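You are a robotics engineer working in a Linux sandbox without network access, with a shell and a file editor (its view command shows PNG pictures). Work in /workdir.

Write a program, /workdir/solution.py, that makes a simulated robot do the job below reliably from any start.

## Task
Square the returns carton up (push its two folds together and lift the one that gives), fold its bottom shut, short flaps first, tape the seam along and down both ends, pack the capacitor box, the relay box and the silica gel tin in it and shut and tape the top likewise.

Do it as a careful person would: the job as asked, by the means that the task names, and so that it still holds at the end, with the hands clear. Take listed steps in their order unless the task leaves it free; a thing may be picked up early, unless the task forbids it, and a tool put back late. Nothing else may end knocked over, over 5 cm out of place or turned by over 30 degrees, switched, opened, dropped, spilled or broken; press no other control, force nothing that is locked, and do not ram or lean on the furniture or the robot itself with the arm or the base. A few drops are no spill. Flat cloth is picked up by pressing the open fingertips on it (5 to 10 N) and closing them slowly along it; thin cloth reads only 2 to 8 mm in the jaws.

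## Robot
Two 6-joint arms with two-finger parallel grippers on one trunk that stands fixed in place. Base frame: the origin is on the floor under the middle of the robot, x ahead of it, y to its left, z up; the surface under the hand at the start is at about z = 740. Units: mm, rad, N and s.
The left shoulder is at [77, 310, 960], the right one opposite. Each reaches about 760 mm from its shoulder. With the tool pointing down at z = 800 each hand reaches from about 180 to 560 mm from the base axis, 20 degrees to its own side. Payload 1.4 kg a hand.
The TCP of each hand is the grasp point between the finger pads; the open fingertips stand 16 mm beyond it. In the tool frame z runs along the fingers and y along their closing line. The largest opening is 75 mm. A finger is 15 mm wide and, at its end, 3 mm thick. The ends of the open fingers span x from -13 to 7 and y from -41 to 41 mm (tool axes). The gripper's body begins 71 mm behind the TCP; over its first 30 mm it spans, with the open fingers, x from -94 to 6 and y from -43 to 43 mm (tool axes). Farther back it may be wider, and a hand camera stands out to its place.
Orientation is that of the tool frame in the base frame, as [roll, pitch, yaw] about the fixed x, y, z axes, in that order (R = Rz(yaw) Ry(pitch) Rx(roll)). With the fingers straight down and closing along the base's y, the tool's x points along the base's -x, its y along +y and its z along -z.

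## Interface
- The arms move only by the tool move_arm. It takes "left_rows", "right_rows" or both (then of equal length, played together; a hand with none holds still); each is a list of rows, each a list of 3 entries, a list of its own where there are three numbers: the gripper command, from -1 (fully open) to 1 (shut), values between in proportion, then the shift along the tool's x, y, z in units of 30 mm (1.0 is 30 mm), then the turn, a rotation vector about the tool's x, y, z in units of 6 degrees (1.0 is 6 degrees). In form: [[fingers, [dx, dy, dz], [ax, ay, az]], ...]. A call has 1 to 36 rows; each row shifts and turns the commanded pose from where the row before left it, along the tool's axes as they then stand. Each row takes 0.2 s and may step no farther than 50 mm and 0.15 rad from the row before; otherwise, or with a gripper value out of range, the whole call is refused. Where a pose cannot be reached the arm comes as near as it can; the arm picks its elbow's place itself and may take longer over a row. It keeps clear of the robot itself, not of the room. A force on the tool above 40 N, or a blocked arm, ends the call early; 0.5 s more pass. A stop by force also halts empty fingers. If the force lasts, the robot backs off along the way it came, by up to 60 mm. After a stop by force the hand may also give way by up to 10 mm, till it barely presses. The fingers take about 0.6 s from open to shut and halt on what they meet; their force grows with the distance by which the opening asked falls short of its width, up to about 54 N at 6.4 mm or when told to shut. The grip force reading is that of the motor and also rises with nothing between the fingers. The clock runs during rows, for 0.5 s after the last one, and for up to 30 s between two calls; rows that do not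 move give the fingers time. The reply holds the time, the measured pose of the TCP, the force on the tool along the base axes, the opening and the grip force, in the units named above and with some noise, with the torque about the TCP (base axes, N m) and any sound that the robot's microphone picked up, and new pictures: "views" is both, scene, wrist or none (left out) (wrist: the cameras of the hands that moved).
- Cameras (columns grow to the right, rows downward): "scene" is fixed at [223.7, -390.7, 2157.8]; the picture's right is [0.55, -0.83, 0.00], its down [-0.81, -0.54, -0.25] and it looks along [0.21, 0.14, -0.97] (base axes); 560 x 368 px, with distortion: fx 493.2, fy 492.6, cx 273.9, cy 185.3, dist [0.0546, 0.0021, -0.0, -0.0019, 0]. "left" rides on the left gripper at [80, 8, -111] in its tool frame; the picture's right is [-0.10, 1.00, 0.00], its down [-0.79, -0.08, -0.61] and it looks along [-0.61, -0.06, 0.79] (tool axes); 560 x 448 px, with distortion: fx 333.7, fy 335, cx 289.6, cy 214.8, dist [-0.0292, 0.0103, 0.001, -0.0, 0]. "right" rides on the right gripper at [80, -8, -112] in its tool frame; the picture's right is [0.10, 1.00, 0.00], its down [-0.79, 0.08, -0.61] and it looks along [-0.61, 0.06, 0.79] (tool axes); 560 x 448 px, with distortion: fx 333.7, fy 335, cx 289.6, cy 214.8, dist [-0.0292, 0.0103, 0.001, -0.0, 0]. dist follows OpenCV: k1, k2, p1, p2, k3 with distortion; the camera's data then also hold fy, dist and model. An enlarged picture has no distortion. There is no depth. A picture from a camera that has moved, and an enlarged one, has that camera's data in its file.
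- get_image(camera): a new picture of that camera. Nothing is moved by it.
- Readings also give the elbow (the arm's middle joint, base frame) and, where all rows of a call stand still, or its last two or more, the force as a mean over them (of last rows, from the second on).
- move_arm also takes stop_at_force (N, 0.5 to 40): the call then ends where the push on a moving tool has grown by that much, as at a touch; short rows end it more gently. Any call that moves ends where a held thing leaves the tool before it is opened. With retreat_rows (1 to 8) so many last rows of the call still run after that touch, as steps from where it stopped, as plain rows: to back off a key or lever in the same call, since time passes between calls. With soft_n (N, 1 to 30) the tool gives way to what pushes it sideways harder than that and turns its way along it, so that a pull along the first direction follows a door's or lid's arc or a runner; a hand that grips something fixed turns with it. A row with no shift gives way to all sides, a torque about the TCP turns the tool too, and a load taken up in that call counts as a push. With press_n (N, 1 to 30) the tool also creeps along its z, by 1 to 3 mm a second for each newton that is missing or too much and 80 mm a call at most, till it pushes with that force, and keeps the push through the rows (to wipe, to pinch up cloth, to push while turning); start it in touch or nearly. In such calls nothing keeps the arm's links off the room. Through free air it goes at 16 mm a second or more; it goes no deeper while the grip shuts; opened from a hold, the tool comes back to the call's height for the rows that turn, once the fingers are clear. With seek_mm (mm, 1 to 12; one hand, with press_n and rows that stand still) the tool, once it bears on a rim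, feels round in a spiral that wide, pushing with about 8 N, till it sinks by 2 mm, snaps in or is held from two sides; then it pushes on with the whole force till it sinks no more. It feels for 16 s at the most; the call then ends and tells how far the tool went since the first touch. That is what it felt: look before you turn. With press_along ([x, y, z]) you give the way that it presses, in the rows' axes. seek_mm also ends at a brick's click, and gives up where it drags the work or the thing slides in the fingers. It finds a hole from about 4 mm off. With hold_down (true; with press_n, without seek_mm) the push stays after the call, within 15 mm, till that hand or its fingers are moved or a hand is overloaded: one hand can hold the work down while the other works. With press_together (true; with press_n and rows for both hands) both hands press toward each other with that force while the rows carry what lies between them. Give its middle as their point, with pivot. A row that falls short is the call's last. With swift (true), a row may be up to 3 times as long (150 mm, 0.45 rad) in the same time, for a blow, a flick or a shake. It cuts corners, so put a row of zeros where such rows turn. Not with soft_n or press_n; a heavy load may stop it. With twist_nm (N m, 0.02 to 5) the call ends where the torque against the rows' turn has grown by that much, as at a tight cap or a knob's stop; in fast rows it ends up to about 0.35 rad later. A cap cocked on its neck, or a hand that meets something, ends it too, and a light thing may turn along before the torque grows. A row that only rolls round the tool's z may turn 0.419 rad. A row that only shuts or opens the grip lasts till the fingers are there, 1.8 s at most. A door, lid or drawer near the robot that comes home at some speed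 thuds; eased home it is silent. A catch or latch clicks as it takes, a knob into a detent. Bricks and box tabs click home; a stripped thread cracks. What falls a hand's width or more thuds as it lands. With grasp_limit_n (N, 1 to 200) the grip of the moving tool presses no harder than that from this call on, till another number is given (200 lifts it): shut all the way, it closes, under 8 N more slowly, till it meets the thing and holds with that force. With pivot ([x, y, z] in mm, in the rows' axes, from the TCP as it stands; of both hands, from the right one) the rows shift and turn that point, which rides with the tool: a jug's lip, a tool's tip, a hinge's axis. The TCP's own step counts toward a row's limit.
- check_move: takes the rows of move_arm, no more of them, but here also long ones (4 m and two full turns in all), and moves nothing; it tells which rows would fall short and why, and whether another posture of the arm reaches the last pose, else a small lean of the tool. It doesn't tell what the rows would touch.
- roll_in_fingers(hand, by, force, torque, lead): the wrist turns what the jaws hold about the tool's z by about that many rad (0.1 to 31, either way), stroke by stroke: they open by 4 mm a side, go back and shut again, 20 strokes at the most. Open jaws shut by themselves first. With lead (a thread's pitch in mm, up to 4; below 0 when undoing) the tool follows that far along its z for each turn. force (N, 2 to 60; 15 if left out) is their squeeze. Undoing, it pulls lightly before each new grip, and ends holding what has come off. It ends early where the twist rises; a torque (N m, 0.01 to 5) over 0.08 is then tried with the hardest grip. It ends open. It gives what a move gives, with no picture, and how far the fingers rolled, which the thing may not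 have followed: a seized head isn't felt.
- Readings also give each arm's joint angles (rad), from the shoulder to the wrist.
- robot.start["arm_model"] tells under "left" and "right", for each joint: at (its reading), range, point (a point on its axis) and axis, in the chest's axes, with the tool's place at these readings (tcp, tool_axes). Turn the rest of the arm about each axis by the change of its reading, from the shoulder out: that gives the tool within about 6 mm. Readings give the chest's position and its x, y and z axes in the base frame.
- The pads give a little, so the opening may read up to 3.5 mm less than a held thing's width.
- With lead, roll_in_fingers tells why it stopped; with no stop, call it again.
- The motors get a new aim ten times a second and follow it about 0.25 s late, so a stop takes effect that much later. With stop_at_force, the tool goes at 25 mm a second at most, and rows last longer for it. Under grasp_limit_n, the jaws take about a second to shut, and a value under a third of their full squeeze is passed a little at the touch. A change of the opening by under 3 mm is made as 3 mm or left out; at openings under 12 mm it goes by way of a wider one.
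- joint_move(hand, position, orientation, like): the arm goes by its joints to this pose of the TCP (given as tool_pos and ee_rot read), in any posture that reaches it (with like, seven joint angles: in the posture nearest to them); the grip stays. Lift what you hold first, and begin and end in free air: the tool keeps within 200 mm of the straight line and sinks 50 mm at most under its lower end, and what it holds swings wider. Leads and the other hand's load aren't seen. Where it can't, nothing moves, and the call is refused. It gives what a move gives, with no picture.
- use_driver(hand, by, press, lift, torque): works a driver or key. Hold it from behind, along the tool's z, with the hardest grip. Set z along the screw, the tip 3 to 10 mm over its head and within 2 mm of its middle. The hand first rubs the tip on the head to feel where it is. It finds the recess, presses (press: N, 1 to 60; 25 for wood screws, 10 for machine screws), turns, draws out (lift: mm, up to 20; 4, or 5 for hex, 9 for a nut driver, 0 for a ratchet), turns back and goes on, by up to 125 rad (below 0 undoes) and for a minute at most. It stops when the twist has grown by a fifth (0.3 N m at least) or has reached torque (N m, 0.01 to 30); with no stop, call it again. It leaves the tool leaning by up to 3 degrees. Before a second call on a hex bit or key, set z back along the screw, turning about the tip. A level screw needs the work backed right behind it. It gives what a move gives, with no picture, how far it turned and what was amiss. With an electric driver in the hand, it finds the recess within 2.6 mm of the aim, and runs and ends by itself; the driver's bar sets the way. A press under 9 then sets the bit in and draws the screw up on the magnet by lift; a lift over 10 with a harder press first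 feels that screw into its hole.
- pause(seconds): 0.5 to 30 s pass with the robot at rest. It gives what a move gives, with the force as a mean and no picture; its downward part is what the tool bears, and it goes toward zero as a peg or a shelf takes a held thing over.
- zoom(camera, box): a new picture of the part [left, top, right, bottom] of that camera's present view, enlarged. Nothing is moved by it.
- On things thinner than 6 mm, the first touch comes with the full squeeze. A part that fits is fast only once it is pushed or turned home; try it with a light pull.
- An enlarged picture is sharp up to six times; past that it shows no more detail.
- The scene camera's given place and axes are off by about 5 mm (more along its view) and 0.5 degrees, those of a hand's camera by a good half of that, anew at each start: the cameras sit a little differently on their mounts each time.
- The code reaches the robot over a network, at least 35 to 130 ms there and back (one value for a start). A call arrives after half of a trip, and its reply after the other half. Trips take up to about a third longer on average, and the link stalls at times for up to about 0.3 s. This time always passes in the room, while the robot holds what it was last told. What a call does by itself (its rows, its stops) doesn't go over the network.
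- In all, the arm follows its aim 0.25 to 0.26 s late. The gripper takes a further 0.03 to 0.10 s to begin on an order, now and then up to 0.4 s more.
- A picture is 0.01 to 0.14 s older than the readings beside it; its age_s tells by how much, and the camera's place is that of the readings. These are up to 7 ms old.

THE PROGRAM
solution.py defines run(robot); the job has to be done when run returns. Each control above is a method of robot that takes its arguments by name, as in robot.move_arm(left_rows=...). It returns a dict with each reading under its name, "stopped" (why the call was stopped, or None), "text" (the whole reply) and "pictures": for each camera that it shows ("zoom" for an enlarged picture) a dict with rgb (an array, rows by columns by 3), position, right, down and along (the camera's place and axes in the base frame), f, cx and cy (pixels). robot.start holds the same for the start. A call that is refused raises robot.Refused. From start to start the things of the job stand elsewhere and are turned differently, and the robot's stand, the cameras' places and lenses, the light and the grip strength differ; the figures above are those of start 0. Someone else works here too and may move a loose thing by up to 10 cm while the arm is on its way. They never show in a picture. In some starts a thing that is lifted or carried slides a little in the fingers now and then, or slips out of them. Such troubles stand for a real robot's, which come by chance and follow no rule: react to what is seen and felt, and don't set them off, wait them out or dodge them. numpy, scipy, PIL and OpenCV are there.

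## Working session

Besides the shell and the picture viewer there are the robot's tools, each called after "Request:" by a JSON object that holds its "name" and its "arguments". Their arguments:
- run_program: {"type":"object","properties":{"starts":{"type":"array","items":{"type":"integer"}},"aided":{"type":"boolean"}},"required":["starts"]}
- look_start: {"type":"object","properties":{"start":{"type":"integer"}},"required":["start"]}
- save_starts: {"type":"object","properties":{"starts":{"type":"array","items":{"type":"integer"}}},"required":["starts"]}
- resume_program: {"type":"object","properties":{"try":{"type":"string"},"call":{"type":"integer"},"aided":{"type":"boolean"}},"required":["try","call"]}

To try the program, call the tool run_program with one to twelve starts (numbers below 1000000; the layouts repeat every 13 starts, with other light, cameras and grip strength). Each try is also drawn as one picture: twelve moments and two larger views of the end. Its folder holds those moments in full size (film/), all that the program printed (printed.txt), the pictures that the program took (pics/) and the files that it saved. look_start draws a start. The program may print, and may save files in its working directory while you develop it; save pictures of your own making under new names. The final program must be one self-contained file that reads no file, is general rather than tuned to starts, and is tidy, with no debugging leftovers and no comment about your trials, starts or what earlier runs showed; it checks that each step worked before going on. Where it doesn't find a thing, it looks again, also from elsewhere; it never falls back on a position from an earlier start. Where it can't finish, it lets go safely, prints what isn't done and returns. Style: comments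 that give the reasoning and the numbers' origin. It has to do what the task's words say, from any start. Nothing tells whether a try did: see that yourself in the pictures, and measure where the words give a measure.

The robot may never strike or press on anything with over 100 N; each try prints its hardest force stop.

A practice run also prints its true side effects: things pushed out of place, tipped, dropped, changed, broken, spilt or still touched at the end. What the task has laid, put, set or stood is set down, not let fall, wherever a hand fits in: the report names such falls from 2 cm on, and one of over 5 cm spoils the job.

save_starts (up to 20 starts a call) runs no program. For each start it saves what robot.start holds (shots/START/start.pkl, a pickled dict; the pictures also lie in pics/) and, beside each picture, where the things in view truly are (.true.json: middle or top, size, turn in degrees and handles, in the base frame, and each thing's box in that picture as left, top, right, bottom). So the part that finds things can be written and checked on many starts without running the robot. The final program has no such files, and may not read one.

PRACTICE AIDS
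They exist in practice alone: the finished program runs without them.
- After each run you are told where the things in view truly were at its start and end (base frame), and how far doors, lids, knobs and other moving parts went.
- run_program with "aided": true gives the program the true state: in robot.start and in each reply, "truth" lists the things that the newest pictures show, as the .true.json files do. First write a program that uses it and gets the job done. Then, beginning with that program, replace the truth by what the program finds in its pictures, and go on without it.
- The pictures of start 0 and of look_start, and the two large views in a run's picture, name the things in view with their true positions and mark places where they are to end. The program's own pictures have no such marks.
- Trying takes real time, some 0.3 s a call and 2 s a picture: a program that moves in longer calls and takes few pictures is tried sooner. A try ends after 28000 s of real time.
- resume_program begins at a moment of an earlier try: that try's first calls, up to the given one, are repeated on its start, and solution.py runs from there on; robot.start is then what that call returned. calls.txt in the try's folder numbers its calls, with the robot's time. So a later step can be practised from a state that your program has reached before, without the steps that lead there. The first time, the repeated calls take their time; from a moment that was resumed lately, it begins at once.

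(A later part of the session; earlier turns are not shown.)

```bash
cd /workdir; cat src/d_pictures.py
```

```text
# ----------------------------------------------------------------------------- pictures
class View:
    """A picture, freed of distortion, with its camera."""

    def __init__(self, picture, cast=vec(0, 0, 0)):
        self.position = vec(*picture["position"])
        self.axes = np.c_[picture["right"], picture["down"], picture["along"]]
        self.K = vec([picture["f"], 0, picture["cx"]], [0, picture.get("fy", picture["f"]), picture["cy"]], [0, 0, 1])
        self.rgb = np.ascontiguousarray(picture["rgb"])
        if "dist" in picture:
            self.rgb = cv2.undistort(self.rgb, self.K, vec(*picture["dist"]))
        self.size, self.cast = vec(*self.rgb.shape[1::-1]), cast.astype(np.float32)
        self.hidden = np.zeros(self.rgb.shape[:2], bool)  # where the arms are in the way

    def pixels(self, points):
        p = (points - self.position) @ self.axes @ self.K.T
        return p[..., :2] / np.maximum(p[..., 2:], 1.0)

    def sees(self, points):
        p = self.pixels(points)
        column, row = np.moveaxis(np.clip(p, 0, self.size - 1).astype(int), -1, 0)
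        return ((p >= 0) & (p <= self.size - 1)).all(-1) & ~self.hidden[row, column]

    def on_level(self, pixels, z):
        """Where the rays through these pixels meet the level z."""
        rays = np.concatenate([pixels, np.ones_like(pixels[..., :1])], -1) @ np.linalg.inv(self.K).T @ self.axes.T
        return self.position + rays * (z - self.position[2]) / rays[..., 2:]

    def sample(self, image, points):
        p = self.pixels(points).astype(np.float32)
        return cv2.remap(image.astype(np.float32), p[..., 0], p[..., 1], cv2.INTER_LINEAR)

    def tones(self, blur=0.8):
        """log(red / green), log(blue / green), log(green). A colour cast only shifts these."""
        light = np.log(cv2.GaussianBlur(self.rgb.astype(np.float32), (0, 0), blur) + 4)
        return np.dstack([light[..., 0] - light[..., 1], light[..., 2] - light[..., 1], light[..., 1]]) - self.cast

    def drawn(self, solids, balls=((), ())):
        """Where convex solids (given by their corners) and balls lie in the picture."""
        mask = np.zeros(self.rgb.shape[:2], np.uint8)
        for points in solids:
            hull = cv2.convexHull(np.int32(np.clip(self.pixels(points), -9000, 9000) * 16))
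            cv2.fillConvexPoly(mask, hull, 1, shift=4)
        for centre, radius in zip(*balls):
            depth = (centre - self.position) @ self.axes[:, 2]
            if depth > 2 * radius:
                cv2.circle(mask, np.int32(self.pixels(centre)).tolist(), int(radius * self.K[0, 0] / depth), 1, -1)
        return mask


def grid(xs, ys, z=TABLE_Z):
    return np.stack(np.meshgrid(xs, ys, [z], indexing="ij"), -1)[:, :, 0]


def opened(mask, size):
    disc = cv2.getStructuringElement(cv2.MORPH_ELLIPSE, (size, size))
    return cv2.morphologyEx(mask.astype(np.uint8), cv2.MORPH_OPEN, disc) > 0


def blobs(mask, least):
    """The connected parts of a mask that have at least so many pixels, the largest first."""
    count, labels, stats, _ = cv2.connectedComponentsWithStats(mask.astype(np.uint8))
    areas = stats[:, cv2.CC_STAT_AREA]
    return [labels == i for i in np.argsort(-areas) if i and areas[i] >= least]


# The table as far as the arms work on it, in cells of 4 mm.
CELL = 4.0
MAP = grid(np.arange(140, 820, CELL), np.arange(-800, 500, CELL))
# The tones of the carton's board in a picture whose greys are neutral.
CARD_TONE = vec(0.17, -0.40, 0.0)


def colour_cast(view):
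    """What has to be taken from a camera's tones to make greys neutral. The carton is the only
    large tan thing on the table in front of the robot, so it serves as the reference."""
    places = grid(np.arange(200, 640, CELL), np.arange(-480, 150, CELL))
    tones = view.sample(view.tones(), places)[view.sees(places)]
    red, blue, light = tones.T
    card = (red - blue > 0.3) & (blue < -0.1) & (red > -0.15) & (red < 0.6) & (light > 4.4)
    if card.sum() < 500:
        raise Trouble("no carton in sight")
    for _ in range(3):
        card = (np.abs(tones - np.median(tones[card], 0)) < vec(0.1, 0.1, 0.4)).all(-1)
    return np.median(tones[card], 0) - CARD_TONE


def colours(view):
    """Masks of the tan board and of the orange tape."""
    red, blue, _ = np.moveaxis(view.tones(), -1, 0)
    scarlet = (red > 0.2) & (blue > -0.45 * red - 0.08)
    orange = (red > 0.15) & (blue < -0.68) & (red < -0.62 * blue)
    return (red > 0.01) & (blue < -0.2) & ~scarlet & ~orange, orange


def board_mask(view):
    """The carton's board, with any tape on it."""
    return np.logical_or(*colours(view))


def red_mask(view):
    """The gun's red in a hand's picture, where strong light bleaches it to a pale pink."""
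    red, blue, light = np.moveaxis(view.tones(), -1, 0)
    return (red > np.interp(light, (5.0, 5.4), (0.22, 0.05))) & (blue > -0.45 * red - 0.06)


def best_of(cost, steps, rounds=2):
    """The offsets, in the order of `steps`, that a simplex search finds to cost least."""
    best = np.zeros(len(steps))
    for scale in 0.3 ** np.arange(rounds):
        simplex = best + np.vstack([0 * best, scale * np.eye(len(steps))])
        best = minimize(lambda x: cost(x * steps), best, method="Nelder-Mead",
                        options=dict(initial_simplex=simplex, xatol=0.03, fatol=np.inf, maxfev=50 * len(steps))).x
    return best * steps


def fit_outline(view, mask, guess, steps):
    """Changes a thing's pose, by the named steps, until its outline covers a mask. Gives the
    thing and its misfit: the area where the two differ, as a share of its own."""
    votes = np.where(view.hidden, 0, np.where(mask, 1, -1)).astype(np.float32)

    def shape(by):
        return guess.moved(**dict(zip(steps, by)))

    def cost(by):
        return -cv2.sumElems(cv2.bitwise_and(votes, votes, mask=view.drawn(shape(by).outline())))[0]

    thing = shape(best_of(cost, vec(*steps.values())))
    inside = view.drawn(thing.outline()) > 0
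    near = cv2.dilate(inside.astype(np.uint8), np.ones((41, 41))) > 0
    wrong = (inside & (votes < 0)).sum() + (near & ~inside & (votes > 0)).sum()
    return thing, (wrong + 1) / ((inside & (votes > 0)).sum() + 1)


def card_patch(view, height):
    """The places, on a level so high above the table, of the largest patch of board."""
    patches = blobs(opened((view.sample(board_mask(view), MAP + height * Z) > 0.5) & (MAP[..., 0] < 760), 7), 800)
    if not patches:
        raise Trouble("the carton is not in sight")
    return MAP[patches[0]]


def guess_flat(view):
    (x, y), (width, length), angle = cv2.minAreaRect(card_patch(view, 10)[:, :2].astype(np.float32))
    return Carton(x, y, wrap(angle + 90 * (width > length), 180), pitch=0, skew=2)


def slot_side(view, flat):
    """The flat carton with its yaw the right way round. The slots between the upper flaps show
    as dark lines 35 mm from the middle, on the side of the short wall."""
    light = view.tones()[..., 2]

    def depth(carton):
        lines = carton.at(0, 0, 12) + grid(np.arange(-47, -23.0), np.r_[-125:-60:4, 60:125:4], 0) @ [carton.u, carton.v, Z]
        profile = np.median(view.sample(light, lines), 1)
        return np.median(profile) - profile.min()

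    return max(flat, flat.but(yaw=wrap(flat.yaw + 180)), key=depth)


def flap_angle(view, carton, side):
    """How far a flap is folded in, or 0 if by under 20 degrees. In its middle, its lit
    face ends in a strong edge against the shaded inside of the carton."""
    angles = np.arange(20, 91, 2)
    flaps = [carton.flap(side, angle) for angle in angles]
    edges = np.array([hinge + 85 * out + np.arange(-26, 27, 4)[:, None] * unit(half) for hinge, half, out, _ in flaps])
    face, beyond = (view.sample(view.tones(), edges + by * carton.flap(side, 0)[3]) for by in (-5, 5))
    red, blue, light = np.median(face, 1).T
    step = np.median(np.abs(face - beyond).max(-1), 1) * ((red - blue > 0.3) & (light > -0.6))
    print("      folded", side, step.max().round(1), angles[step.argmax()])
    return int(angles[step > 0.7 * step.max()].mean()) if step.max() > 0.33 else 0


def tape_along(view, places):
    """For each row of places, 120 mm across a seam, whether the 48 mm tape lies there. In light
    and in shade it is redder than the board, by 0.75 and more in log(red / blue)."""
    red, blue, _ = np.moveaxis(view.sample(view.tones(), places), -1, 0)
    board = np.median((red - blue)[:, np.r_[:25, -25:0]])
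    print("      tape", round(board, 2), np.sort(red - blue, 1)[::10, -36].round(1))
    return (red - blue > board + 0.42).sum(1) > 35


def seam_taped(view, carton):
    """For each millimetre along the middle of the carton's upper face, whether there is tape."""
    return tape_along(view, carton.at(0, 0, 106 + 83 * (carton.under == OPEN or carton.pitch < 90))
                      + grid(np.arange(-108.0, 108), np.arange(-60.0, 60), 0) @ carton.frame.T)


def pitch_of(view, carton):
    """Which way up the carton is once its bottom is taped; its outline is much the same each way.
    It shows the tape, a wall that is evenly lit, or its shaded inside."""
    if seam_taped(view, carton.but(pitch=-90)).mean() > 0.5:
        return -90
    face = carton.at(0, -30 * (carton.pitch == 0), 183) + grid(np.arange(-100.0, 101, 4), np.arange(-64.0, 65, 4), 0) @ carton.frame.T
    low, high = np.percentile(view.sample(view.tones()[..., 2], face), (8, 92))
    print("      face", round(low, 2), round(high, 2))
    return 0 if low > -0.35 and high - low < 0.25 else 90


def fingertip_error(view, p, R):
    """From where shut fingertips are seen to where the hand's pose puts them: one vector, or none."""
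    read = p + R @ FINGERTIP
    places = read + grid(np.arange(-55.0, 55), np.arange(-55.0, 55), 0)
    red, blue, light = np.moveaxis(view.sample(view.tones(2), places), -1, 0)
    # The fingers are a dark grey, tinted a little by the carton. An opening of 7 mm drops its slots.
    dark = blobs(opened((np.hypot(red, blue) < 0.3) & (light < -0.4), 7), 100)
    if not dark:
        return []
    # They form a wedge, and its point lies farthest along the line from the middle of its base.
    way = unit(read - view.on_level(view.pixels(p + R @ vec(-40, 0, -62)), read[2]))
    along = places[dark[0]] @ way
    end = places[dark[0]][along > along.max() - 4].mean(0) + way
    DEBUG(view, end, read)
    return [read - end]


def find_gun(view):
    """The gun, or None. Its hub is the thickest red thing, its handle the red next to that."""
    places = grid(np.arange(150, 760, CELL), np.arange(-860, -250, CELL), TABLE_Z + 50)
    red = opened((view.sample(red_mask(view), places) > 0.5) & view.sees(places), 3)
    red = cv2.morphologyEx(red.astype(np.uint8), cv2.MORPH_CLOSE, np.ones((3, 3))) > 0
    thickness = CELL * cv2.distanceTransform(red.astype(np.uint8), cv2.DIST_L2, 5)
    hub = places[np.unravel_index(thickness.argmax(), red.shape)]
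    handle = red & (np.abs(np.linalg.norm(places - hub, axis=-1) - 130) < 75)
    if thickness.max() < 22 or handle.sum() < 50:
        return None
    yaw = (np.arctan2(*(hub - places[handle].mean(0))[1::-1]) - np.arctan2(*(Gun.HUB - Gun.HANDLE)[1::-1])) / DEG
    guess = Gun(*(hub - turn(Z, yaw * DEG) @ Gun.HUB)[:2], wrap(yaw))
    gun, misfit = fit_outline(view, red_mask(view), guess, dict(x=5, y=5, yaw=4))
    return gun if misfit < 0.4 else None


def match_rim(view, guess, reach, cell, spin=10, near=False):
    """Looks for a good within `reach` and `spin` of a guess: an edge all round its top face, with the
    right colour just inside. From near by, the foot of each side that is in sight counts too, and its
    distance and tilt are fitted. Gives the best match and its score, from 0 to 1."""
    span = np.arange(-reach - 110, reach + 110, cell)
    places = guess.top + grid(span, span, 0)
    scale = view.K[0, 0] / np.linalg.norm(guess.top - view.position)
    tones = view.sample(view.tones(max(0.6, 0.7 * cell * scale)), places)
    seen = view.sees(places)
    red, blue, light = np.moveaxis(tones, -1, 0)
    grey = np.clip(1.8 - np.hypot(red, blue) / 0.16, 0, 1)
    # The white box is brighter than what is round it, unless that too is bleached (5.55 is full scale).
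    usual = min(np.median(light[seen]) if seen.any() else 0, 5.1 - view.cast[2])
    colour = {"relay box": np.clip((blue - red - 0.12) / 0.2, 0, 1), "silica gel tin": grey,
              "capacitor box": grey * np.clip((light - usual) / 0.3, 0, 1)}
    colour = (colour[guess.name] * seen).astype(np.float32)
    slopes = np.stack(np.gradient(tones, axis=(0, 1)), -1) * seen[..., None, None]
    tensor = np.einsum("ijca,ijcb->ijab", slopes, slopes)[..., [0, 0, 1], [0, 1, 1]]
    # Strong slopes count no more than clear ones.
    tensor = (tensor / (tensor[..., :1] + tensor[..., 2:] + 0.03 ** 2)).astype(np.float32)

    def at(image, points):
        rays = points - view.position
        cells = np.float32((view.position + rays * (guess.top[2] - view.position[2]) / rays[..., 2:] - places[0, 0]) / cell)
        return cv2.remap(image, cells[..., 1], cells[..., 0], cv2.INTER_LINEAR)

    def edges(points, normals):
        nx, ny, _ = normals.T
        return np.einsum("ijk,kj->ij", at(tensor, points), [nx * nx, 2 * nx * ny, ny * ny]) ** 2

    toward = unit(view.position - guess.top)
    across = unit(np.cross(Z, toward))

    def scores(tops, yaw, nearer, pitch, roll):
        points, normals = guess.moved(yaw=yaw).rim()
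        R = turn(across, pitch * DEG) @ turn(np.cross(across, Z), roll * DEG)
        points = tops[:, None] + nearer * toward + points @ R.T
        sides = edges(points, normals).reshape(-1, 4, 8).mean(-1)
        score = (0.7 * sides.mean(1) + 0.3 * sides.min(1)) * (0.25 + 0.75 * at(colour, points - 3 * normals).mean(1))
        facing = normals @ toward > 0.3
        if near and facing.any():
            score *= 0.7 + 0.3 * edges(points[:, facing] - guess.size[2] * R @ Z, normals[facing]).mean(1)
        return score - (nearer / 150) ** 2 - (pitch ** 2 + roll ** 2) / 70 ** 2

    # Only the places with most of the right colour round them are tried.
    likely = cv2.blur(colour, (int(60 / cell),) * 2) + 1e-3 * seen - 2 * (np.abs(places - guess.top).max(-1) > reach)
    tops = places.reshape(-1, 3)[np.argsort(-likely, None)[:min(8000, int(2 * reach / cell) ** 2)]]
    found = []
    for nearer, pitch in itertools.product((-14, 0, 14), (-7, 0, 7)) if near else [(0, 0)]:
        yaws = [0] if guess.round else range(-spin, spin + 1, 4)
        rough = np.array([scores(tops, yaw, nearer, pitch, 0) for yaw in yaws])
        i, j = np.unravel_index(rough.argmax(), rough.shape)
        start = vec(*tops[j, :2], yaws[i], nearer, pitch, 0)

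        def cost(by):
            x, y, *others = start + by
            return -scores(vec([x, y, guess.top[2]]), *others)[0]

        by = best_of(cost, vec(cell, cell, 2, 5 * near, 3 * near, 3 * near))
        x, y, yaw, nearer = (start + by)[:4]
        found.append((Good(guess.name, vec(x, y, guess.top[2]) + nearer * toward, guess.yaw + yaw), -cost(by)))
    return max(found, key=lambda match: match[1])


class Table:
    """Where the table's mat is bare, and what stands up behind the work."""

    def __init__(self, view, carton):
        self.bare = np.ones(MAP.shape[:2], bool)  # until it is seen not to be
        self.edge = 0
        self.update(view, carton)
        # The near edge: the first row of the map that is mostly mat.
        counts = (self.bare & view.sees(MAP)).sum(1)
        self.edge = np.argmax(counts > 0.6 * np.percentile(counts, 80))
        self.near = min(MAP[self.edge, 0, 0], 370)
        # What reaches in from behind (the leaflet on its stand) may be as tall as that, 280 mm.
        self.tall = []
        for part in blobs(self.update(view, carton) & (MAP[..., 0] > 560) & (np.abs(MAP[..., 1] + 285) < 415), 300):
            if part[-3:].any():
                middle, size, angle = cv2.minAreaRect(MAP[part][:, :2].astype(np.float32))
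                self.tall.append(box((*middle, TABLE_Z + 140), (*size, 280), turn(Z, angle * DEG)))

    def update(self, view, carton):
        """Takes in what a picture shows beside the carton. Gives the places that are taken."""
        red, blue, light = np.moveaxis(view.sample(view.tones(1.5), MAP), -1, 0)
        behind = view.sample(view.drawn([carton.outline().reshape(-1, 3)]) | view.hidden, MAP) > 0
        seen = view.sees(MAP) & ~(cv2.dilate(behind.astype(np.uint8), np.ones((7, 7))) > 0)
        # The mat is green, though glare may bleach it nearly white.
        green = (red + blue < np.interp(light, (-0.3, -0.1), (-0.15, -0.06))) & (red < 0.04) & (blue < -0.03)
        self.bare[seen] = green[seen]
        taken = ~self.bare
        taken[:self.edge] = False
        taken = np.any([np.zeros_like(taken), *blobs(opened(taken, 6), 80)], 0)
        outside, inside = (cv2.distanceTransform(m.astype(np.uint8), cv2.DIST_L2, 5) for m in (~taken, taken))
        self.gaps = CELL * (outside - inside)
        return taken

    def gap(self, points):
        """The distance from these places to the nearest that was not bare (below 0 inside those)."""
        cells = np.round((points[..., :2] - MAP[0, 0, :2]) / CELL).astype(int)
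        i, j = np.moveaxis(np.clip(cells, 0, np.array(self.gaps.shape) - 1), -1, 0)
        return self.gaps[i, j]
```

```bash
cd /workdir; cat src/f_job.py src/j_job.py
```

```text
# ----------------------------------------------------------------------------- the job
# Places (x, y, yaw) where both hands reach all round the carton, for folding and packing and for
# taping. The best comes first; the others lie ever farther to the right, away from the goods.
FOLD_SPOTS = np.linspace((450, -190, 5), (420, -265, -1), 16)
TAPE_SPOTS = np.linspace((450, -180, 39), (385, -245, 39), 14)
# The wrist can only hold the gun upright if it has taken it with the camera toward the head,
# and for that the gun has to lie like this.
GUN_READY, TAPING = Gun(430, -530, 50), Grasp(15, 1)


class Bench:
    """What is known about the things on the table, and the ways to look at and shift the carton."""

    def __init__(self, robot):
        self.arms = Arms(robot)
        self.eyes = Eyes(self.arms)
        self.carton = self.table = self.gun = self.gun_home = None
        self.goods = {}  # those still on the table, by name; None for one that has not been found
        self.held = {}  # hand: the thing as it lay when it was picked up, and the hand's hold on it
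        self.trial = 0  # how often the present step has failed

    @staticmethod
    def expect(condition, trouble):
        if not condition:
            raise Trouble(trouble)

    def others(self):
        """All that stands on the table besides the carton, as boxes."""
        things = [thing for thing in (self.gun, *self.goods.values()) if thing]
        held = [thing for thing, _ in self.held.values()]
        return self.table.tall + [b for thing in things if thing not in held for b in thing.boxes()]

    def boxes(self):
        return self.others() + self.carton.boxes()

    def gap(self, points):
        """How far places on the table are from all else that is on it."""
        level = points * vec(1, 1, 0) + (TABLE_Z + 20) * Z
        return np.minimum(self.table.gap(points), box_gaps((level, 0), self.others()))

    def survey(self):
        arms, eyes = self.arms, self.eyes
        unknown = [box((500, 0, TABLE_Z), (600, 1600, 160)), box((850, -100, 880), (400, 800, 280))]
        eyes.make_way(grid(np.arange(260, 720, 50), np.arange(-720, 350, 50)), unknown)
        eyes.cast = colour_cast(eyes.view())
        view = eyes.view()
        self.carton, misfit = eyes.flat()
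        if misfit > 0.15:
            raise Trouble("there is no flat carton in sight")
        self.table = Table(view, self.carton)
        for name in ("relay box", "capacitor box", "silica gel tin"):
            self.goods[name] = self.spot_good(view, name)
        eyes.line_up(self.free_spot(Carton(0, 0, 0)).at(0, 0, 0), self.boxes())
        x, y, _ = eyes.shift
        view.position += eyes.shift
        self.carton = self.carton.moved(x=x, y=y)
        self.goods = {name: good and good.moved(x=x, y=y) for name, good in self.goods.items()}
        self.table = Table(view, self.carton)
        self.find_gun()

    def spot_good(self, view, name):
        floor = box((self.table.near - 200, 0, TABLE_Z + 45), (400, 1600, 2))  # glare on it can pass for a white box
        return self.eyes.good(view, name, self.boxes() + [floor])

    def find_gun(self):
        """The scene camera may not take in the gun's corner of the table, so the right hand looks."""
        spots = [vec(x, y, TABLE_Z) for x, y in ((500, -600), (480, -480), (430, -700), (590, -560), (370, -570))]
        for spot in ([self.gun.centre] if self.gun else []) + spots:
            gun = find_gun(self.eyes.peer("right", spot, Z, self.boxes(), 190))
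            if gun:
                self.gun = gun
                return
        raise Trouble("the tape gun is not to be found")

    def look(self, *other_states, **steps):
        """Finds the carton again, with the hands out of the way."""
        self.eyes.make_way(self.carton.outline(), self.boxes())
        carton, misfit, view = self.eyes.carton([self.carton, *other_states], self.others(), **steps)
        if misfit > 0.3:
            raise Trouble("the carton is not in the shape that it should have")
        self.carton = carton
        self.table.update(view, carton)
        return view

    def still_there(self):
        """Whether the carton is where it was, as far as the arms let it be seen."""
        view = self.eyes.about(self.carton, 45, self.others())
        seen, misfit = fit_outline(view, board_mask(view), self.carton, dict(x=6, y=6))
        return np.linalg.norm(seen.middle - self.carton.middle) < 12 and misfit < 0.5

    def placed(self, carton, spots):
        """This carton at each of the spots, and well on the table."""
        return [carton.but(x=max(x, self.table.near + 110), y=y, yaw=yaw) for x, y, yaw in spots]

    def free_spot(self, carton, spots=FOLD_SPOTS, enough=20):
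        return max(self.placed(carton, spots), key=lambda carton: min(self.gap(carton.rim()).min(), enough))

    @staticmethod
    def touches(carton):
        """Where fingertips may press the carton to shift it, in its own frame: (place, push,
        orientations of the hand), and the pairs of these that go together."""
        leans = list(itertools.product((0, -22, 22), (0, -25, 25)))
        if carton.skew < 35:  # anywhere on top of the flat carton, but well apart
            R = np.array([turn(X, a * DEG) @ turn(Y, b * DEG) @ down(heading) for a, b in leans for heading in range(0, 360, 45)])
            touches = [(vec(u, v, 10), -Z, R) for u in range(-160, 161, 80) for v in (-100, 0, 100)]
            return touches, [(i, j) for i, j in itertools.permutations(range(len(touches)), 2)
                             if np.linalg.norm(touches[i][0] - touches[j][0]) > 150]
        touches, half = [], vec(124, 89 if carton.pitch else 52, 0)
        for axis, along, sign in itertools.product((X, Y) if carton.pitch else (X,), (0, -0.4, 0.4, -0.75, 0.75), (-1, 1)):
            inward = sign * axis
            # The fingers slant in toward the wall, so that only a tip touches it.
            slant, lean, heading = vec(*itertools.product((24, 38, 52), (0, -22, 22, -45, 45), range(0, 360, 30))).T
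            R = turn(np.cross(inward, Z), slant * DEG) @ turn(inward, lean * DEG) @ down(heading)
            touches.append((half * (along * (X + Y - axis) - inward) + (carton.middle[2] - TABLE_Z + 15) * Z, inward, R))
        return touches, [(i, i ^ 1) for i in range(len(touches))]

    def shove_grips(self, way, tried):
        """The two touches that take the carton as far along a way as the arms can go, as
        {hand: (place, push, orientation)}, and that part of the way. Places that were tried in
        vain count for less."""
        arms, (touches, pairs) = self.arms, self.touches(way[0])
        stages = [(c, out, self.others() + c.boxes()) for c, out in ((way[0], 22), *((c, 0) for c in way))]

        def reach(hand, where, push, R):
            room, score = np.full(len(R), 16.0), np.zeros(len(R))
            for done, (c, out, boxes) in enumerate(stages):
                on = room > 4
                tool = c.frame @ R[on]
                p = c.at(*(where - out * push)) + 8 * Z - tool @ FINGERTIP
                room[on] = np.minimum(room[on], arms.room(hand, p, tool, boxes, 1))
                score = np.where(room > 4, done + room / 20, score)
            # The flat side of a finger holds better on the board than its narrow edge does.
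            pick = np.argmax(score - 0.5 * np.abs(R[:, :, 0] @ push) * (score > 0))
            return score[pick], (where, push, R[pick])

        plans, best = [], {hand: [reach(hand, *touch) for touch in touches] for hand in HANDS}
        for i, j in pairs:
            (a, left), (b, right) = best["left"][i], best["right"][j]
            vain = sum(np.allclose(left[0], where) for where in tried)
            off_middle = np.linalg.norm((left[0] + right[0])[:2]) / 2
            plans.append((min(a, b) * 0.4 ** vain - off_middle / 400, dict(left=left, right=right), way[:int(min(a, b))]))
        for _, grips, part in sorted(plans, key=lambda plan: -plan[0]):
            if len(part) > 1 and ball_gap(*(
                    arms.balls(h, inverse(h, *stack(tip(h, c.frame @ R, c.at(*where)) for c in part))[0], 1)
                    for h, (where, _, R) in grips.items())).min() > 25:
                return grips, part
        return None, []

    def plan_shove(self, goal, tried):
        """Goes straight for the goal; where that gets nowhere, only slides or only turns."""
        now = self.carton
        for slide, spin in ((1, 1), (1, 0), (0, 1)):
            x, y, yaw = slide * (goal.x - now.x), slide * (goal.y - now.y), spin * wrap(goal.yaw - now.yaw)
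            length = np.hypot(x, y) + 4 * abs(yaw)
            way = [now.moved(x=t * x, y=t * y, yaw=t * yaw) for t in np.linspace(0, 1, 2 + int(length / 35))]
            tightest = min(self.gap(now.rim()).min(), 0) - 8
            grips, way = self.shove_grips([*itertools.takewhile(lambda c: self.gap(c.rim()).min() > tightest, way)], tried)
            if way and length > 8:
                return grips, way
        raise Trouble("the hands cannot get at the carton to shift it")

    def both_bear(self, pushes, least):
        """Whether both hands push in these directions, with so much between them. The joints'
        friction shifts a few newtons from one reading to the other."""
        forces = [-self.arms.force(hand) @ push for hand, push in pushes.items()]
        return MOCK or min(forces) > 1.5 and sum(forces) > least

    def slide(self, grips, way):
        """Takes the carton along a way with two fingertips, which press it with 7.5 N.
        They hold on the board better than the board does on the mat."""
        arms, start = self.arms, way[0]
        flat, extra = start.skew < 35, {hand: 0 * Z for hand in HANDS}

        def poses(c, out=0.0, force=0.0):
            return {h: tip(h, c.frame @ R, c.at(*(where - out * push)) + extra[h], force * c.frame @ push)
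                    for h, (where, push, R) in grips.items()}

        arms.travel(poses(start, 22), self.boxes(), dict(left=1, right=1))
        if not self.still_there():
            return
        for hand in HANDS if flat else ():
            extra[hand] = (arms.land(hand) - start.at(*grips[hand][0])[2]) * Z
        arms.move(poses(start, 0 if flat else 4), poses(start, force=7.5), step=6, settle=3)
        if self.both_bear({h: start.frame @ push for h, (_, push, _) in grips.items()}, 7):
            offsets = {h: arms.point(h) - start.at(*where) for h, (where, _, _) in grips.items()}
            for self.carton in (*way, way[-1]):
                across = self.carton.frame @ unit(grips["left"][0] - grips["right"][0])
                if not arms.move(poses(self.carton, force=7.5), step=10, swing=0.05):
                    break
                # The soft arms trail by a centimetre or two; that is made up for, but not against each other.
                short = {h: self.carton.at(*grips[h][0]) + offsets[h] - arms.point(h) for h in HANDS}
                for hand in HANDS:
                    change = short[hand] + across * (across @ (short[OTHER[hand]] - short[hand])) / 2
                    if flat:  # downward, a millimetre of the command makes about a newton
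                        change[2] = arms.force(hand)[2] - 7.5
                    extra[hand] = np.clip(extra[hand] + 0.6 * change, -30, 30)
            arms.move(poses(self.carton, force=7.5), step=5)
        # The fingertips leave from where they are, so as not to take the carton along.
        for hand, (where, push, _) in grips.items():
            extra[hand] = arms.point(hand) - self.carton.at(*where)
        arms.move(poses(self.carton, 8), poses(self.carton, 28), step=8)

    def shove(self, goal, will_do):
        """Slides the carton toward a goal, in as many goes as it takes until its place will do."""
        tried = []
        while not will_do(self.carton):
            if len(tried) > 5:
                raise Trouble("the carton could not be brought to where the hands can work on it")
            before = self.carton
            grips, way = self.plan_shove(goal, tried)
            self.slide(grips, way)
            self.look()
            if self.carton.off(way[-1]) > 0.6 * before.off(way[-1]):
                tried.append(grips["left"][0])

    def stands_at(self, carton, spots):
        """Whether the carton is at one of the spots, more exactly so after a failure."""
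        return min(map(carton.off, self.placed(carton, spots))) < (20 if self.trial else 28)

    def bring(self, spots):
        self.shove(self.free_spot(self.carton, spots), lambda carton: self.stands_at(carton, spots))


class Job(Folding, Taping, Packing):
    """The steps of the job, and what is done when one of them fails."""

    def steps(self):
        def shut(end):
            return [("fold the %s's short flaps" % end, self.fold_short_flaps),
                    ("fold the %s's far flap" % end, lambda: self.fold_long_flap(FAR)),
                    ("fold the %s's near flap" % end, lambda: self.fold_long_flap(NEAR)),
                    ("tape the %s" % end, self.tape)]

        return [("find the things", self.survey), ("open the carton", self.square_up), ("stand it up", self.stand_up),
                ("square it up", self.true_up), *shut("bottom"), ("turn it over", self.turn_over),
                *[("pack the " + name, lambda name=name: self.pack(name)) for name in Good.SIZES],
                *shut("top"), ("put the tape gun back", self.return_gun)]

    def back_off(self, hand):
        """Takes a hand straight away from whatever it is near, by the way that frees it best."""
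        arms = self.arms
        p, R = arms.pose(hand)
        ways = [length * way for length in (0, 60, 120, 200) for way in (Z, -R[:, 2], unit(Z - R[:, 2]))]

        def worth(by):
            q, spare = inverse(hand, *stack((p + t * by, R) for t in (0.25, 0.5, 0.75, 1)))
            gaps = arm_gaps(hand, arms.balls(hand, q), self.boxes()).min(-1)
            return min(gaps[-1], 25) + min(gaps.min(), 0) + 1000 * min(spare.min() - 0.02, 0) - 0.02 * np.linalg.norm(by)

        arms.move({hand: (p, R)}, step=10)
        arms.move({hand: (p + max(ways, key=worth), R)}, step=10, stop_at_force=15)

    def let_go(self):
        """Frees both hands. What they carry is set down where it was picked up."""
        arms = self.arms
        for hand in HANDS:
            if hand in self.held and arms.width(hand) < 10:
                del self.held[hand]
                arms.load[hand] = NOTHING
        for hand in sorted(HANDS, key=lambda hand: hand not in self.held):
            if hand not in self.held and arms.grip[hand] > 0 and arms.width(hand) > 1:
                arms.fingers({hand: max(0.6 - arms.width(hand) / 37.5, -1)})
            self.back_off(hand)
        for hand, (thing, hold) in list(self.held.items()):
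            arms.travel({hand: thing.pose(hold, 40)}, self.boxes(), step=25)
            if isinstance(thing, Gun):
                self.put_gun(thing, hold)
            else:
                self.put_good(hand, thing, hold, [thing.pose(hold, 70)])

    def recover(self):
        """Finds out anew where the carton and the gun are."""
        carton = self.carton
        if carton.flaps == carton.under == OPEN and carton.skew > 35:
            self.look(carton.but(pitch=0), carton.but(pitch=90), carton.but(pitch=0, skew=2), skew=8)
        elif carton.skew > 35 and SHUT not in (carton.flaps, carton.under):
            self.look(skew=5)
        else:
            self.look()
        self.find_gun()

    def attempt(self, name, step):
        for self.trial in range(5):
            try:
                if self.trial and self.gun:
                    self.let_go()
                    self.recover()
                step()
                return True
            except (Trouble, self.arms.robot.Refused) as trouble:
                print("Trying to %s: %s." % (name, trouble))
        return False

    def stand_back(self):
        if self.gun:
            self.let_go()
            self.eyes.make_way(self.carton.outline(), self.boxes())


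def run(robot):
    job = Job(robot)
    steps = job.steps()
    undone = [name for name, _ in itertools.dropwhile(lambda step: job.attempt(*step), steps)]
    job.attempt("stand back", job.stand_back)
    print("Not done: %s." % ", ".join(undone) if undone else "The carton is packed and taped.")
```

```bash
cd /workdir; head -215 src/g_folding.py
```

```text
class Folding(Bench):
    """Squares the carton up, folds its flaps and turns it over."""

    def square_up(self):
        if self.carton.skew < 35:
            self.shove(self.opening_spot(), lambda flat: self.opening_room(flat)[0] > 7 and self.rising(self.opened(flat))[0] > 2)
            flat = self.carton
            self.lift_fold(min(24 + 2 * self.trial, 29))
            self.look(flat, skew=8)
        self.expect(self.carton.skew >= 35, "the carton's fold did not give")

    @staticmethod
    def opened(flat):
        x, y, _ = -68 * flat.u - 8 * flat.v
        return flat.moved(x=x, y=y).but(skew=70)

    def opening_room(self, flat):
        """The room for opening the flat carton where it lies, and the left hand's lean and slant."""
        arms, others = self.arms, self.others()
        landings = np.array([flat.at(u, 0, 0) for u in (-235, -215, 215, 235)])
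        bare = min(self.gap(landings).min() - 8, self.gap(flat.rim() - 15 * flat.u).min() + 14)
        if bare < 5 or abs(flat.yaw - 5) > 27:
            return min(bare, 0), None
        right = arms.least_room("right", [tip("right", down(flat.yaw, lean, side), flat.at(u, 0, height)) for u, height, lean, side in (
            (230, 10, 10, -10), (140, 20, 10, -10), (110, 140, 24, -15), (-50, 145, 32, -15))], others, 1)
        ways = list(itertools.product((5, 15, 25, 35), (-33, -42)))
        poses = [stack(tip("left", down(flat.yaw, lean, min(side, slant)), flat.at(u, 0, 8)) for lean, side in ways)
                 for u, slant in ((-245, 0), (-200, 0), (-228, -48))]
        # In an arm that is nearly stretched, the joints' friction reads as a large force and stops the push.
        rooms = np.min([arms.room("left", *pose, others, 1) for pose in poses] + [100 * inverse("left", *poses[1])[1] - 14], 0)
        best = np.argmax(np.minimum(rooms, 16))
        return min(bare, right, rooms[best]), ways[best]

    def opening_spot(self):
        """A place near the work spot where the flat carton can be opened, even if it lies 2 cm off, and then stood up."""
        spots = []
        for yaw in (2, 12, 20, -8):
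            flats = [self.carton.but(x=x, y=y, yaw=yaw) for y in range(-420, -119, 20)
                     for x in np.arange(max(360, self.table.near + 70), 501, 20)]
            rooms = np.float32([min(self.opening_room(flat)[0], 14) for flat in flats]).reshape(16, -1)
            scores = (rooms + cv2.erode(rooms, np.ones((3, 3)))).ravel()
            scores -= [0.03 * np.linalg.norm(self.opened(flat).middle[:2] - FOLD_SPOTS[0, :2]) for flat in flats]
            for i in np.argsort(-scores)[:6]:
                spots.append((scores[i] + min(self.rising(self.opened(flats[i]).moved(x=-12, y=-12))[0], 6), flats[i]))
            score, spot = max(spots, key=lambda spot: spot[0])
            if score > 30:
                break
        return spot

    def lift_fold(self, hardest):
        """The left fingertip stands against the left fold. The right one pushes the other fold toward
        it and lifts. The walls buckle under some 20 N, and that fold swings up on its 170 mm wall."""
        arms, flat, u = self.arms, self.carton, self.carton.u
        ajar = flat.skew > 11  # after a go that was broken off; it then needs no hard push
        start, pad, push = flat.skew if ajar else 2.0, vec(-3, 5, 6), hardest
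        left = flat.at(-141 - 85 * np.cos(start * DEG), 0, 1)
        right = flat.at(310 - 85 * np.cos(start * DEG), 0, 0)  # where that fold would lie if it were flat
        lean, side = self.opening_room(flat)[1]

        def poses(angle, force=None, inward=0.0, out=0.0, up=0.0):
            if force is None:  # the toggle's push falls off quickly as the wall rises
                force = np.interp(angle, (6.5, 9.2, 9.9, 10.5, 12, 15, 20, 30, 45, 75), (13, 16, *push * vec(1, 0.85, 0.7, 0.55, 0.4), 8, 5.5, 3))
            fold = (inward + 170 * (1 - np.cos(angle * DEG))) * -u + (4 + 168 * np.sin(angle * DEG)) * Z
            # The right finger overhangs a little: it then bears on the upper wall, which buckles soonest.
            R = down(flat.yaw, np.interp(angle, (10, 90), (10, 32)), np.interp(angle, (10, 60), (-10, -15)))
            held = down(flat.yaw, lean, np.interp(angle, (60, 105), (side, -48)))
            return {"left": tip("left", held, left - out * u + up * Z, 0.85 * force * u - max(3.5, 0.3 * force) * (up == 0) * Z),
                    "right": place("right", R, pad, right + fold + out * u + up * Z, -force * unit(410 * u + fold))}

        def swing(angles, step=12):
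            """Along its finger the left arm is so stiff that a few millimetres make 30 N, and the tip's
            reading drifts by that much as load and slant change. So its aim follows that reading."""
            finger = arms.pose("left")[1][:, 2]
            left[:] += finger * (finger @ (arms.point("left") - left))
            return arms.move(*[poses(max(angle, start)) for angle in angles], step=step)

        def buckle():
            """How soft the arms are depends on their posture, so the push is raised until it reads right."""
            nonlocal push
            for _ in range(4):
                if not swing((9.9, 9.9), 3):
                    return False
                short = hardest - u @ (arms.force("right") - arms.force("left")) / 2
                if short < 1 or push > 37 or before - span() > 25:
                    break
                push += min(1.2 * short, 5)
            return True

        def span():
            return np.linalg.norm(arms.point("right", pad) - arms.point("left"))

        arms.travel(poses(2, 0, up=22), self.boxes(), dict(left=1, right=1))
        self.expect(self.still_there(), "the carton has been moved")
        left[2] += arms.land("left") - TABLE_Z
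        right[2] += arms.land("right") - TABLE_Z
        # The slanted left finger would dig into the mat if it slid, so the carton is pushed up to it.
        arms.move(poses(start, 0), poses(start, 3, 20), poses(start, 5, 38), poses(start, 5 if ajar else 11, 38), step=5, settle=3)
        gave, before = ajar or self.both_bear(dict(left=u, right=-u), 7.5), span()
        left[:] = arms.point("left")
        right += u * ((arms.point("right", pad) - right) @ u + 170 * (1 - np.cos(start * DEG)))
        # The folds of a carton that has not opened stay as far apart; at 40 degrees they are 23 mm closer.
        gave = (gave and (ajar or swing((6.5, 9.2), 3) and buckle())
                and swing((*np.arange(10.5, 21, 1.5), *range(22, 41, 3))) and (ajar or 11 < before - span() < 45))
        # A crease springs back by a good third of its bend, so the walls are taken well beyond square.
        if (gave or MOCK) and all(swing(range(angle, angle + 13, 3)) for angle in range(46, 107, 15)):
            arms.wait(8)
            for angle in (113, 93):
                swing(range(angle, angle - 20, -4), 10)
            arms.move({"left": arms.shifted("left", -20 * u + 25 * Z), "right": arms.shifted("right", 70 * u + 10 * Z)}, step=10)
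            self.carton = self.opened(flat)
        else:
            # The fingertips draw back level at first, or the left one would lift its fold.
            for out, up in ((20, 2), (25, 40)):
                arms.move({h: (p - (out + 20 * (h == "right")) * SIDE[h] * u + up * Z, R) for h in HANDS for p, R in [arms.pose(h)]}, step=6)

    def take_flaps(self, grips):
        """Pinches flaps of the working end ({hand: arguments of Carton.pinch})."""
        arms = self.arms
        arms.travel({h: self.carton.pinch(*grip, back=60) for h, grip in grips.items()},
                    self.boxes(), dict.fromkeys(grips, -0.5))
        self.expect(self.still_there(), "the carton has been moved")
        self.expect(arms.move({h: self.carton.pinch(*grip) for h, grip in grips.items()}, step=12), "a finger met a flap's edge")
        arms.fingers(dict.fromkeys(grips, 1), 4, grasp_limit_n=45)
        self.mind_flaps(grips)

    def mind_flaps(self, hands):
        self.expect(all(1 < self.arms.width(hand) < 8 for hand in hands), "a flap is not in the jaws")

    def read_flaps(self, *sides):
        view = self.look(skew=4)
        for side in sides:
            self.carton = self.carton.bent(side, flap_angle(view, self.carton, side))

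    def leave_flaps(self, carton, grips):
        self.mind_flaps(grips)
        self.arms.grip.update(dict.fromkeys(grips, 0.2))
        for back in (0, 65):
            self.arms.move({h: carton.pinch(*grip, back=back) for h, grip in grips.items()}, step=15, settle=2)

    def pinch_rooms(self, hand, grips, stages):
        """The room for each of some grips on one flap, the least over stages (carton, back)."""
        side = grips[0][0]
        return np.min([self.arms.room(hand, *stack(c.pinch(*grip, back=back) for grip in grips), self.others() + c.boxes(side),
                                      0, pinched=[c.flap_box(side)]) for c, back in stages], 0)

    def twist(self, farthest):
        """Takes the open sleeve by both short flaps and draws them past each other, to bend its creases
        beyond square. On the way it is carried to the work spot, just clear of the table."""
        arms, now = self.arms, self.carton
        square = self.free_spot(now.but(skew=90))
        twisted = self.free_spot(now.but(skew=farthest), FOLD_SPOTS + vec(0, 0, 0.3 * (90 - farthest)), 4)
        there, back = now.way_to(twisted, 6), twisted.way_to(square, 5)
        stages = [(now, 60), *((c, 0) for c in there + back), (square, 65)]
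        grips = {}
        # A flap may be bent outward by up to 24 degrees, which eases the wrist, and it still springs back.
        for hand, side in (("left", LEFT), ("right", RIGHT)):
            options = list(itertools.product([side], (0, -25, 25, 45), range(-60, 46, 15), (1, -1), (0, -12, -24)))
            rooms = self.pinch_rooms(hand, options, stages)
            if rooms.max() < -2:
                self.bring(FOLD_SPOTS)
                raise Trouble("the short flaps were out of reach")
            grips[hand] = options[np.argmax(np.minimum(rooms, 12) - np.abs(options) @ vec(0, 0.03, 0.03, 0, 0.2))]
            print("   grip", grips[hand], rooms.max())

        def poses(carton, up=5.0):
            return {h: (p + up * Z, R) for h in HANDS for p, R in [carton.pinch(*grips[h])]}

        self.take_flaps(grips)
        arms.move(*map(poses, there), step=12, swing=0.07)
        arms.wait(1 if farthest == 90 else 15)
        arms.move(*map(poses, back), poses(square, 0), step=12, swing=0.07)
        self.carton = square
        self.leave_flaps(square, grips)
        self.look(now, skew=8)

    def true_up(self):
        """The creases spring back by some 35 degrees. A sleeve that is left askew by over 15 degrees
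        collapses when its flaps are pushed. A shove would shear it, so it is also shifted by its flaps."""
        askew = 90 - self.carton.skew
        if abs(askew) > 9 + 2 * self.trial:
            self.twist(90 + np.sign(askew) * (38 + 3 * self.trial) + askew / 4)
        elif not self.stands_at(self.carton, FOLD_SPOTS):
            self.twist(90)
        self.expect(abs(self.carton.skew - 90) < 9 + 2 * self.trial, "the carton does not stay square")

    def rising(self, lying):
        """Plans how a lying sleeve is stood up by the upper flap of its near end: gives the room, the hand,
        its grip and the way. The far lower edge slides in until the weight is over it, and is then the pivot."""
        upright = self.free_spot(lying.but(pitch=90, skew=max(lying.skew, 70)))
        edge = lying.but(pitch=45).outline()[..., 2].argmin()
        start, end = (c.outline().reshape(-1, 3)[edge] for c in (lying, upright))
        way = []
        for pitch in (0, 12, 24, 36, 48, 58, 68, 78, 87):
            t = min(pitch / 58, 1)
            c = lying.moved(pitch=pitch, yaw=t * (upright.yaw - lying.yaw), skew=t * (upright.skew - lying.skew))
            x, y, _ = start + t * (end - start) - c.outline().reshape(-1, 3)[edge]
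            # The flap bends a little on the way, which spares the wrist a third of the turn.
            way.append(c.moved(x=x, y=y).bent(FAR, np.interp(pitch, (0, 12, 75, 87), (-15, -5, 7, 19))))
        grips = list(itertools.product([FAR], range(-75, 76, 25), range(-60, 61, 15), (1, -1)))
        rooms = np.array([np.minimum(self.pinch_rooms(hand, [(*grip, -15) for grip in grips], [(lying, 60), (lying, 0)]),
                                     self.pinch_rooms(hand, grips, [(c, 0) for c in way[2::2]] + [(way[-1], 65)])) for hand in HANDS])
        # Held in the middle and straight on, the carton is least inclined to twist. After a failure, other grips get a chance.
        worth = np.minimum(2 * rooms, 11 + rooms / 2).clip(max=22) - np.abs(grips) @ vec(0, 0.07, 0.08, 0)
        hand, grip = np.unravel_index(np.argmax(worth + 2 * self.trial * self.arms.random.random(worth.shape)), worth.shape)
        return rooms[hand, grip], HANDS[hand], grips[grip], way

    def stand_up(self):
        if self.carton.pitch > 45:
            return
        self.square_up()
        self.shove(self.free_spot(self.carton, FOLD_SPOTS + 25 * X), lambda lying: self.rising(lying)[0] > -2)
        lying = self.carton
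        room, hand, grip, way = self.rising(lying)
```

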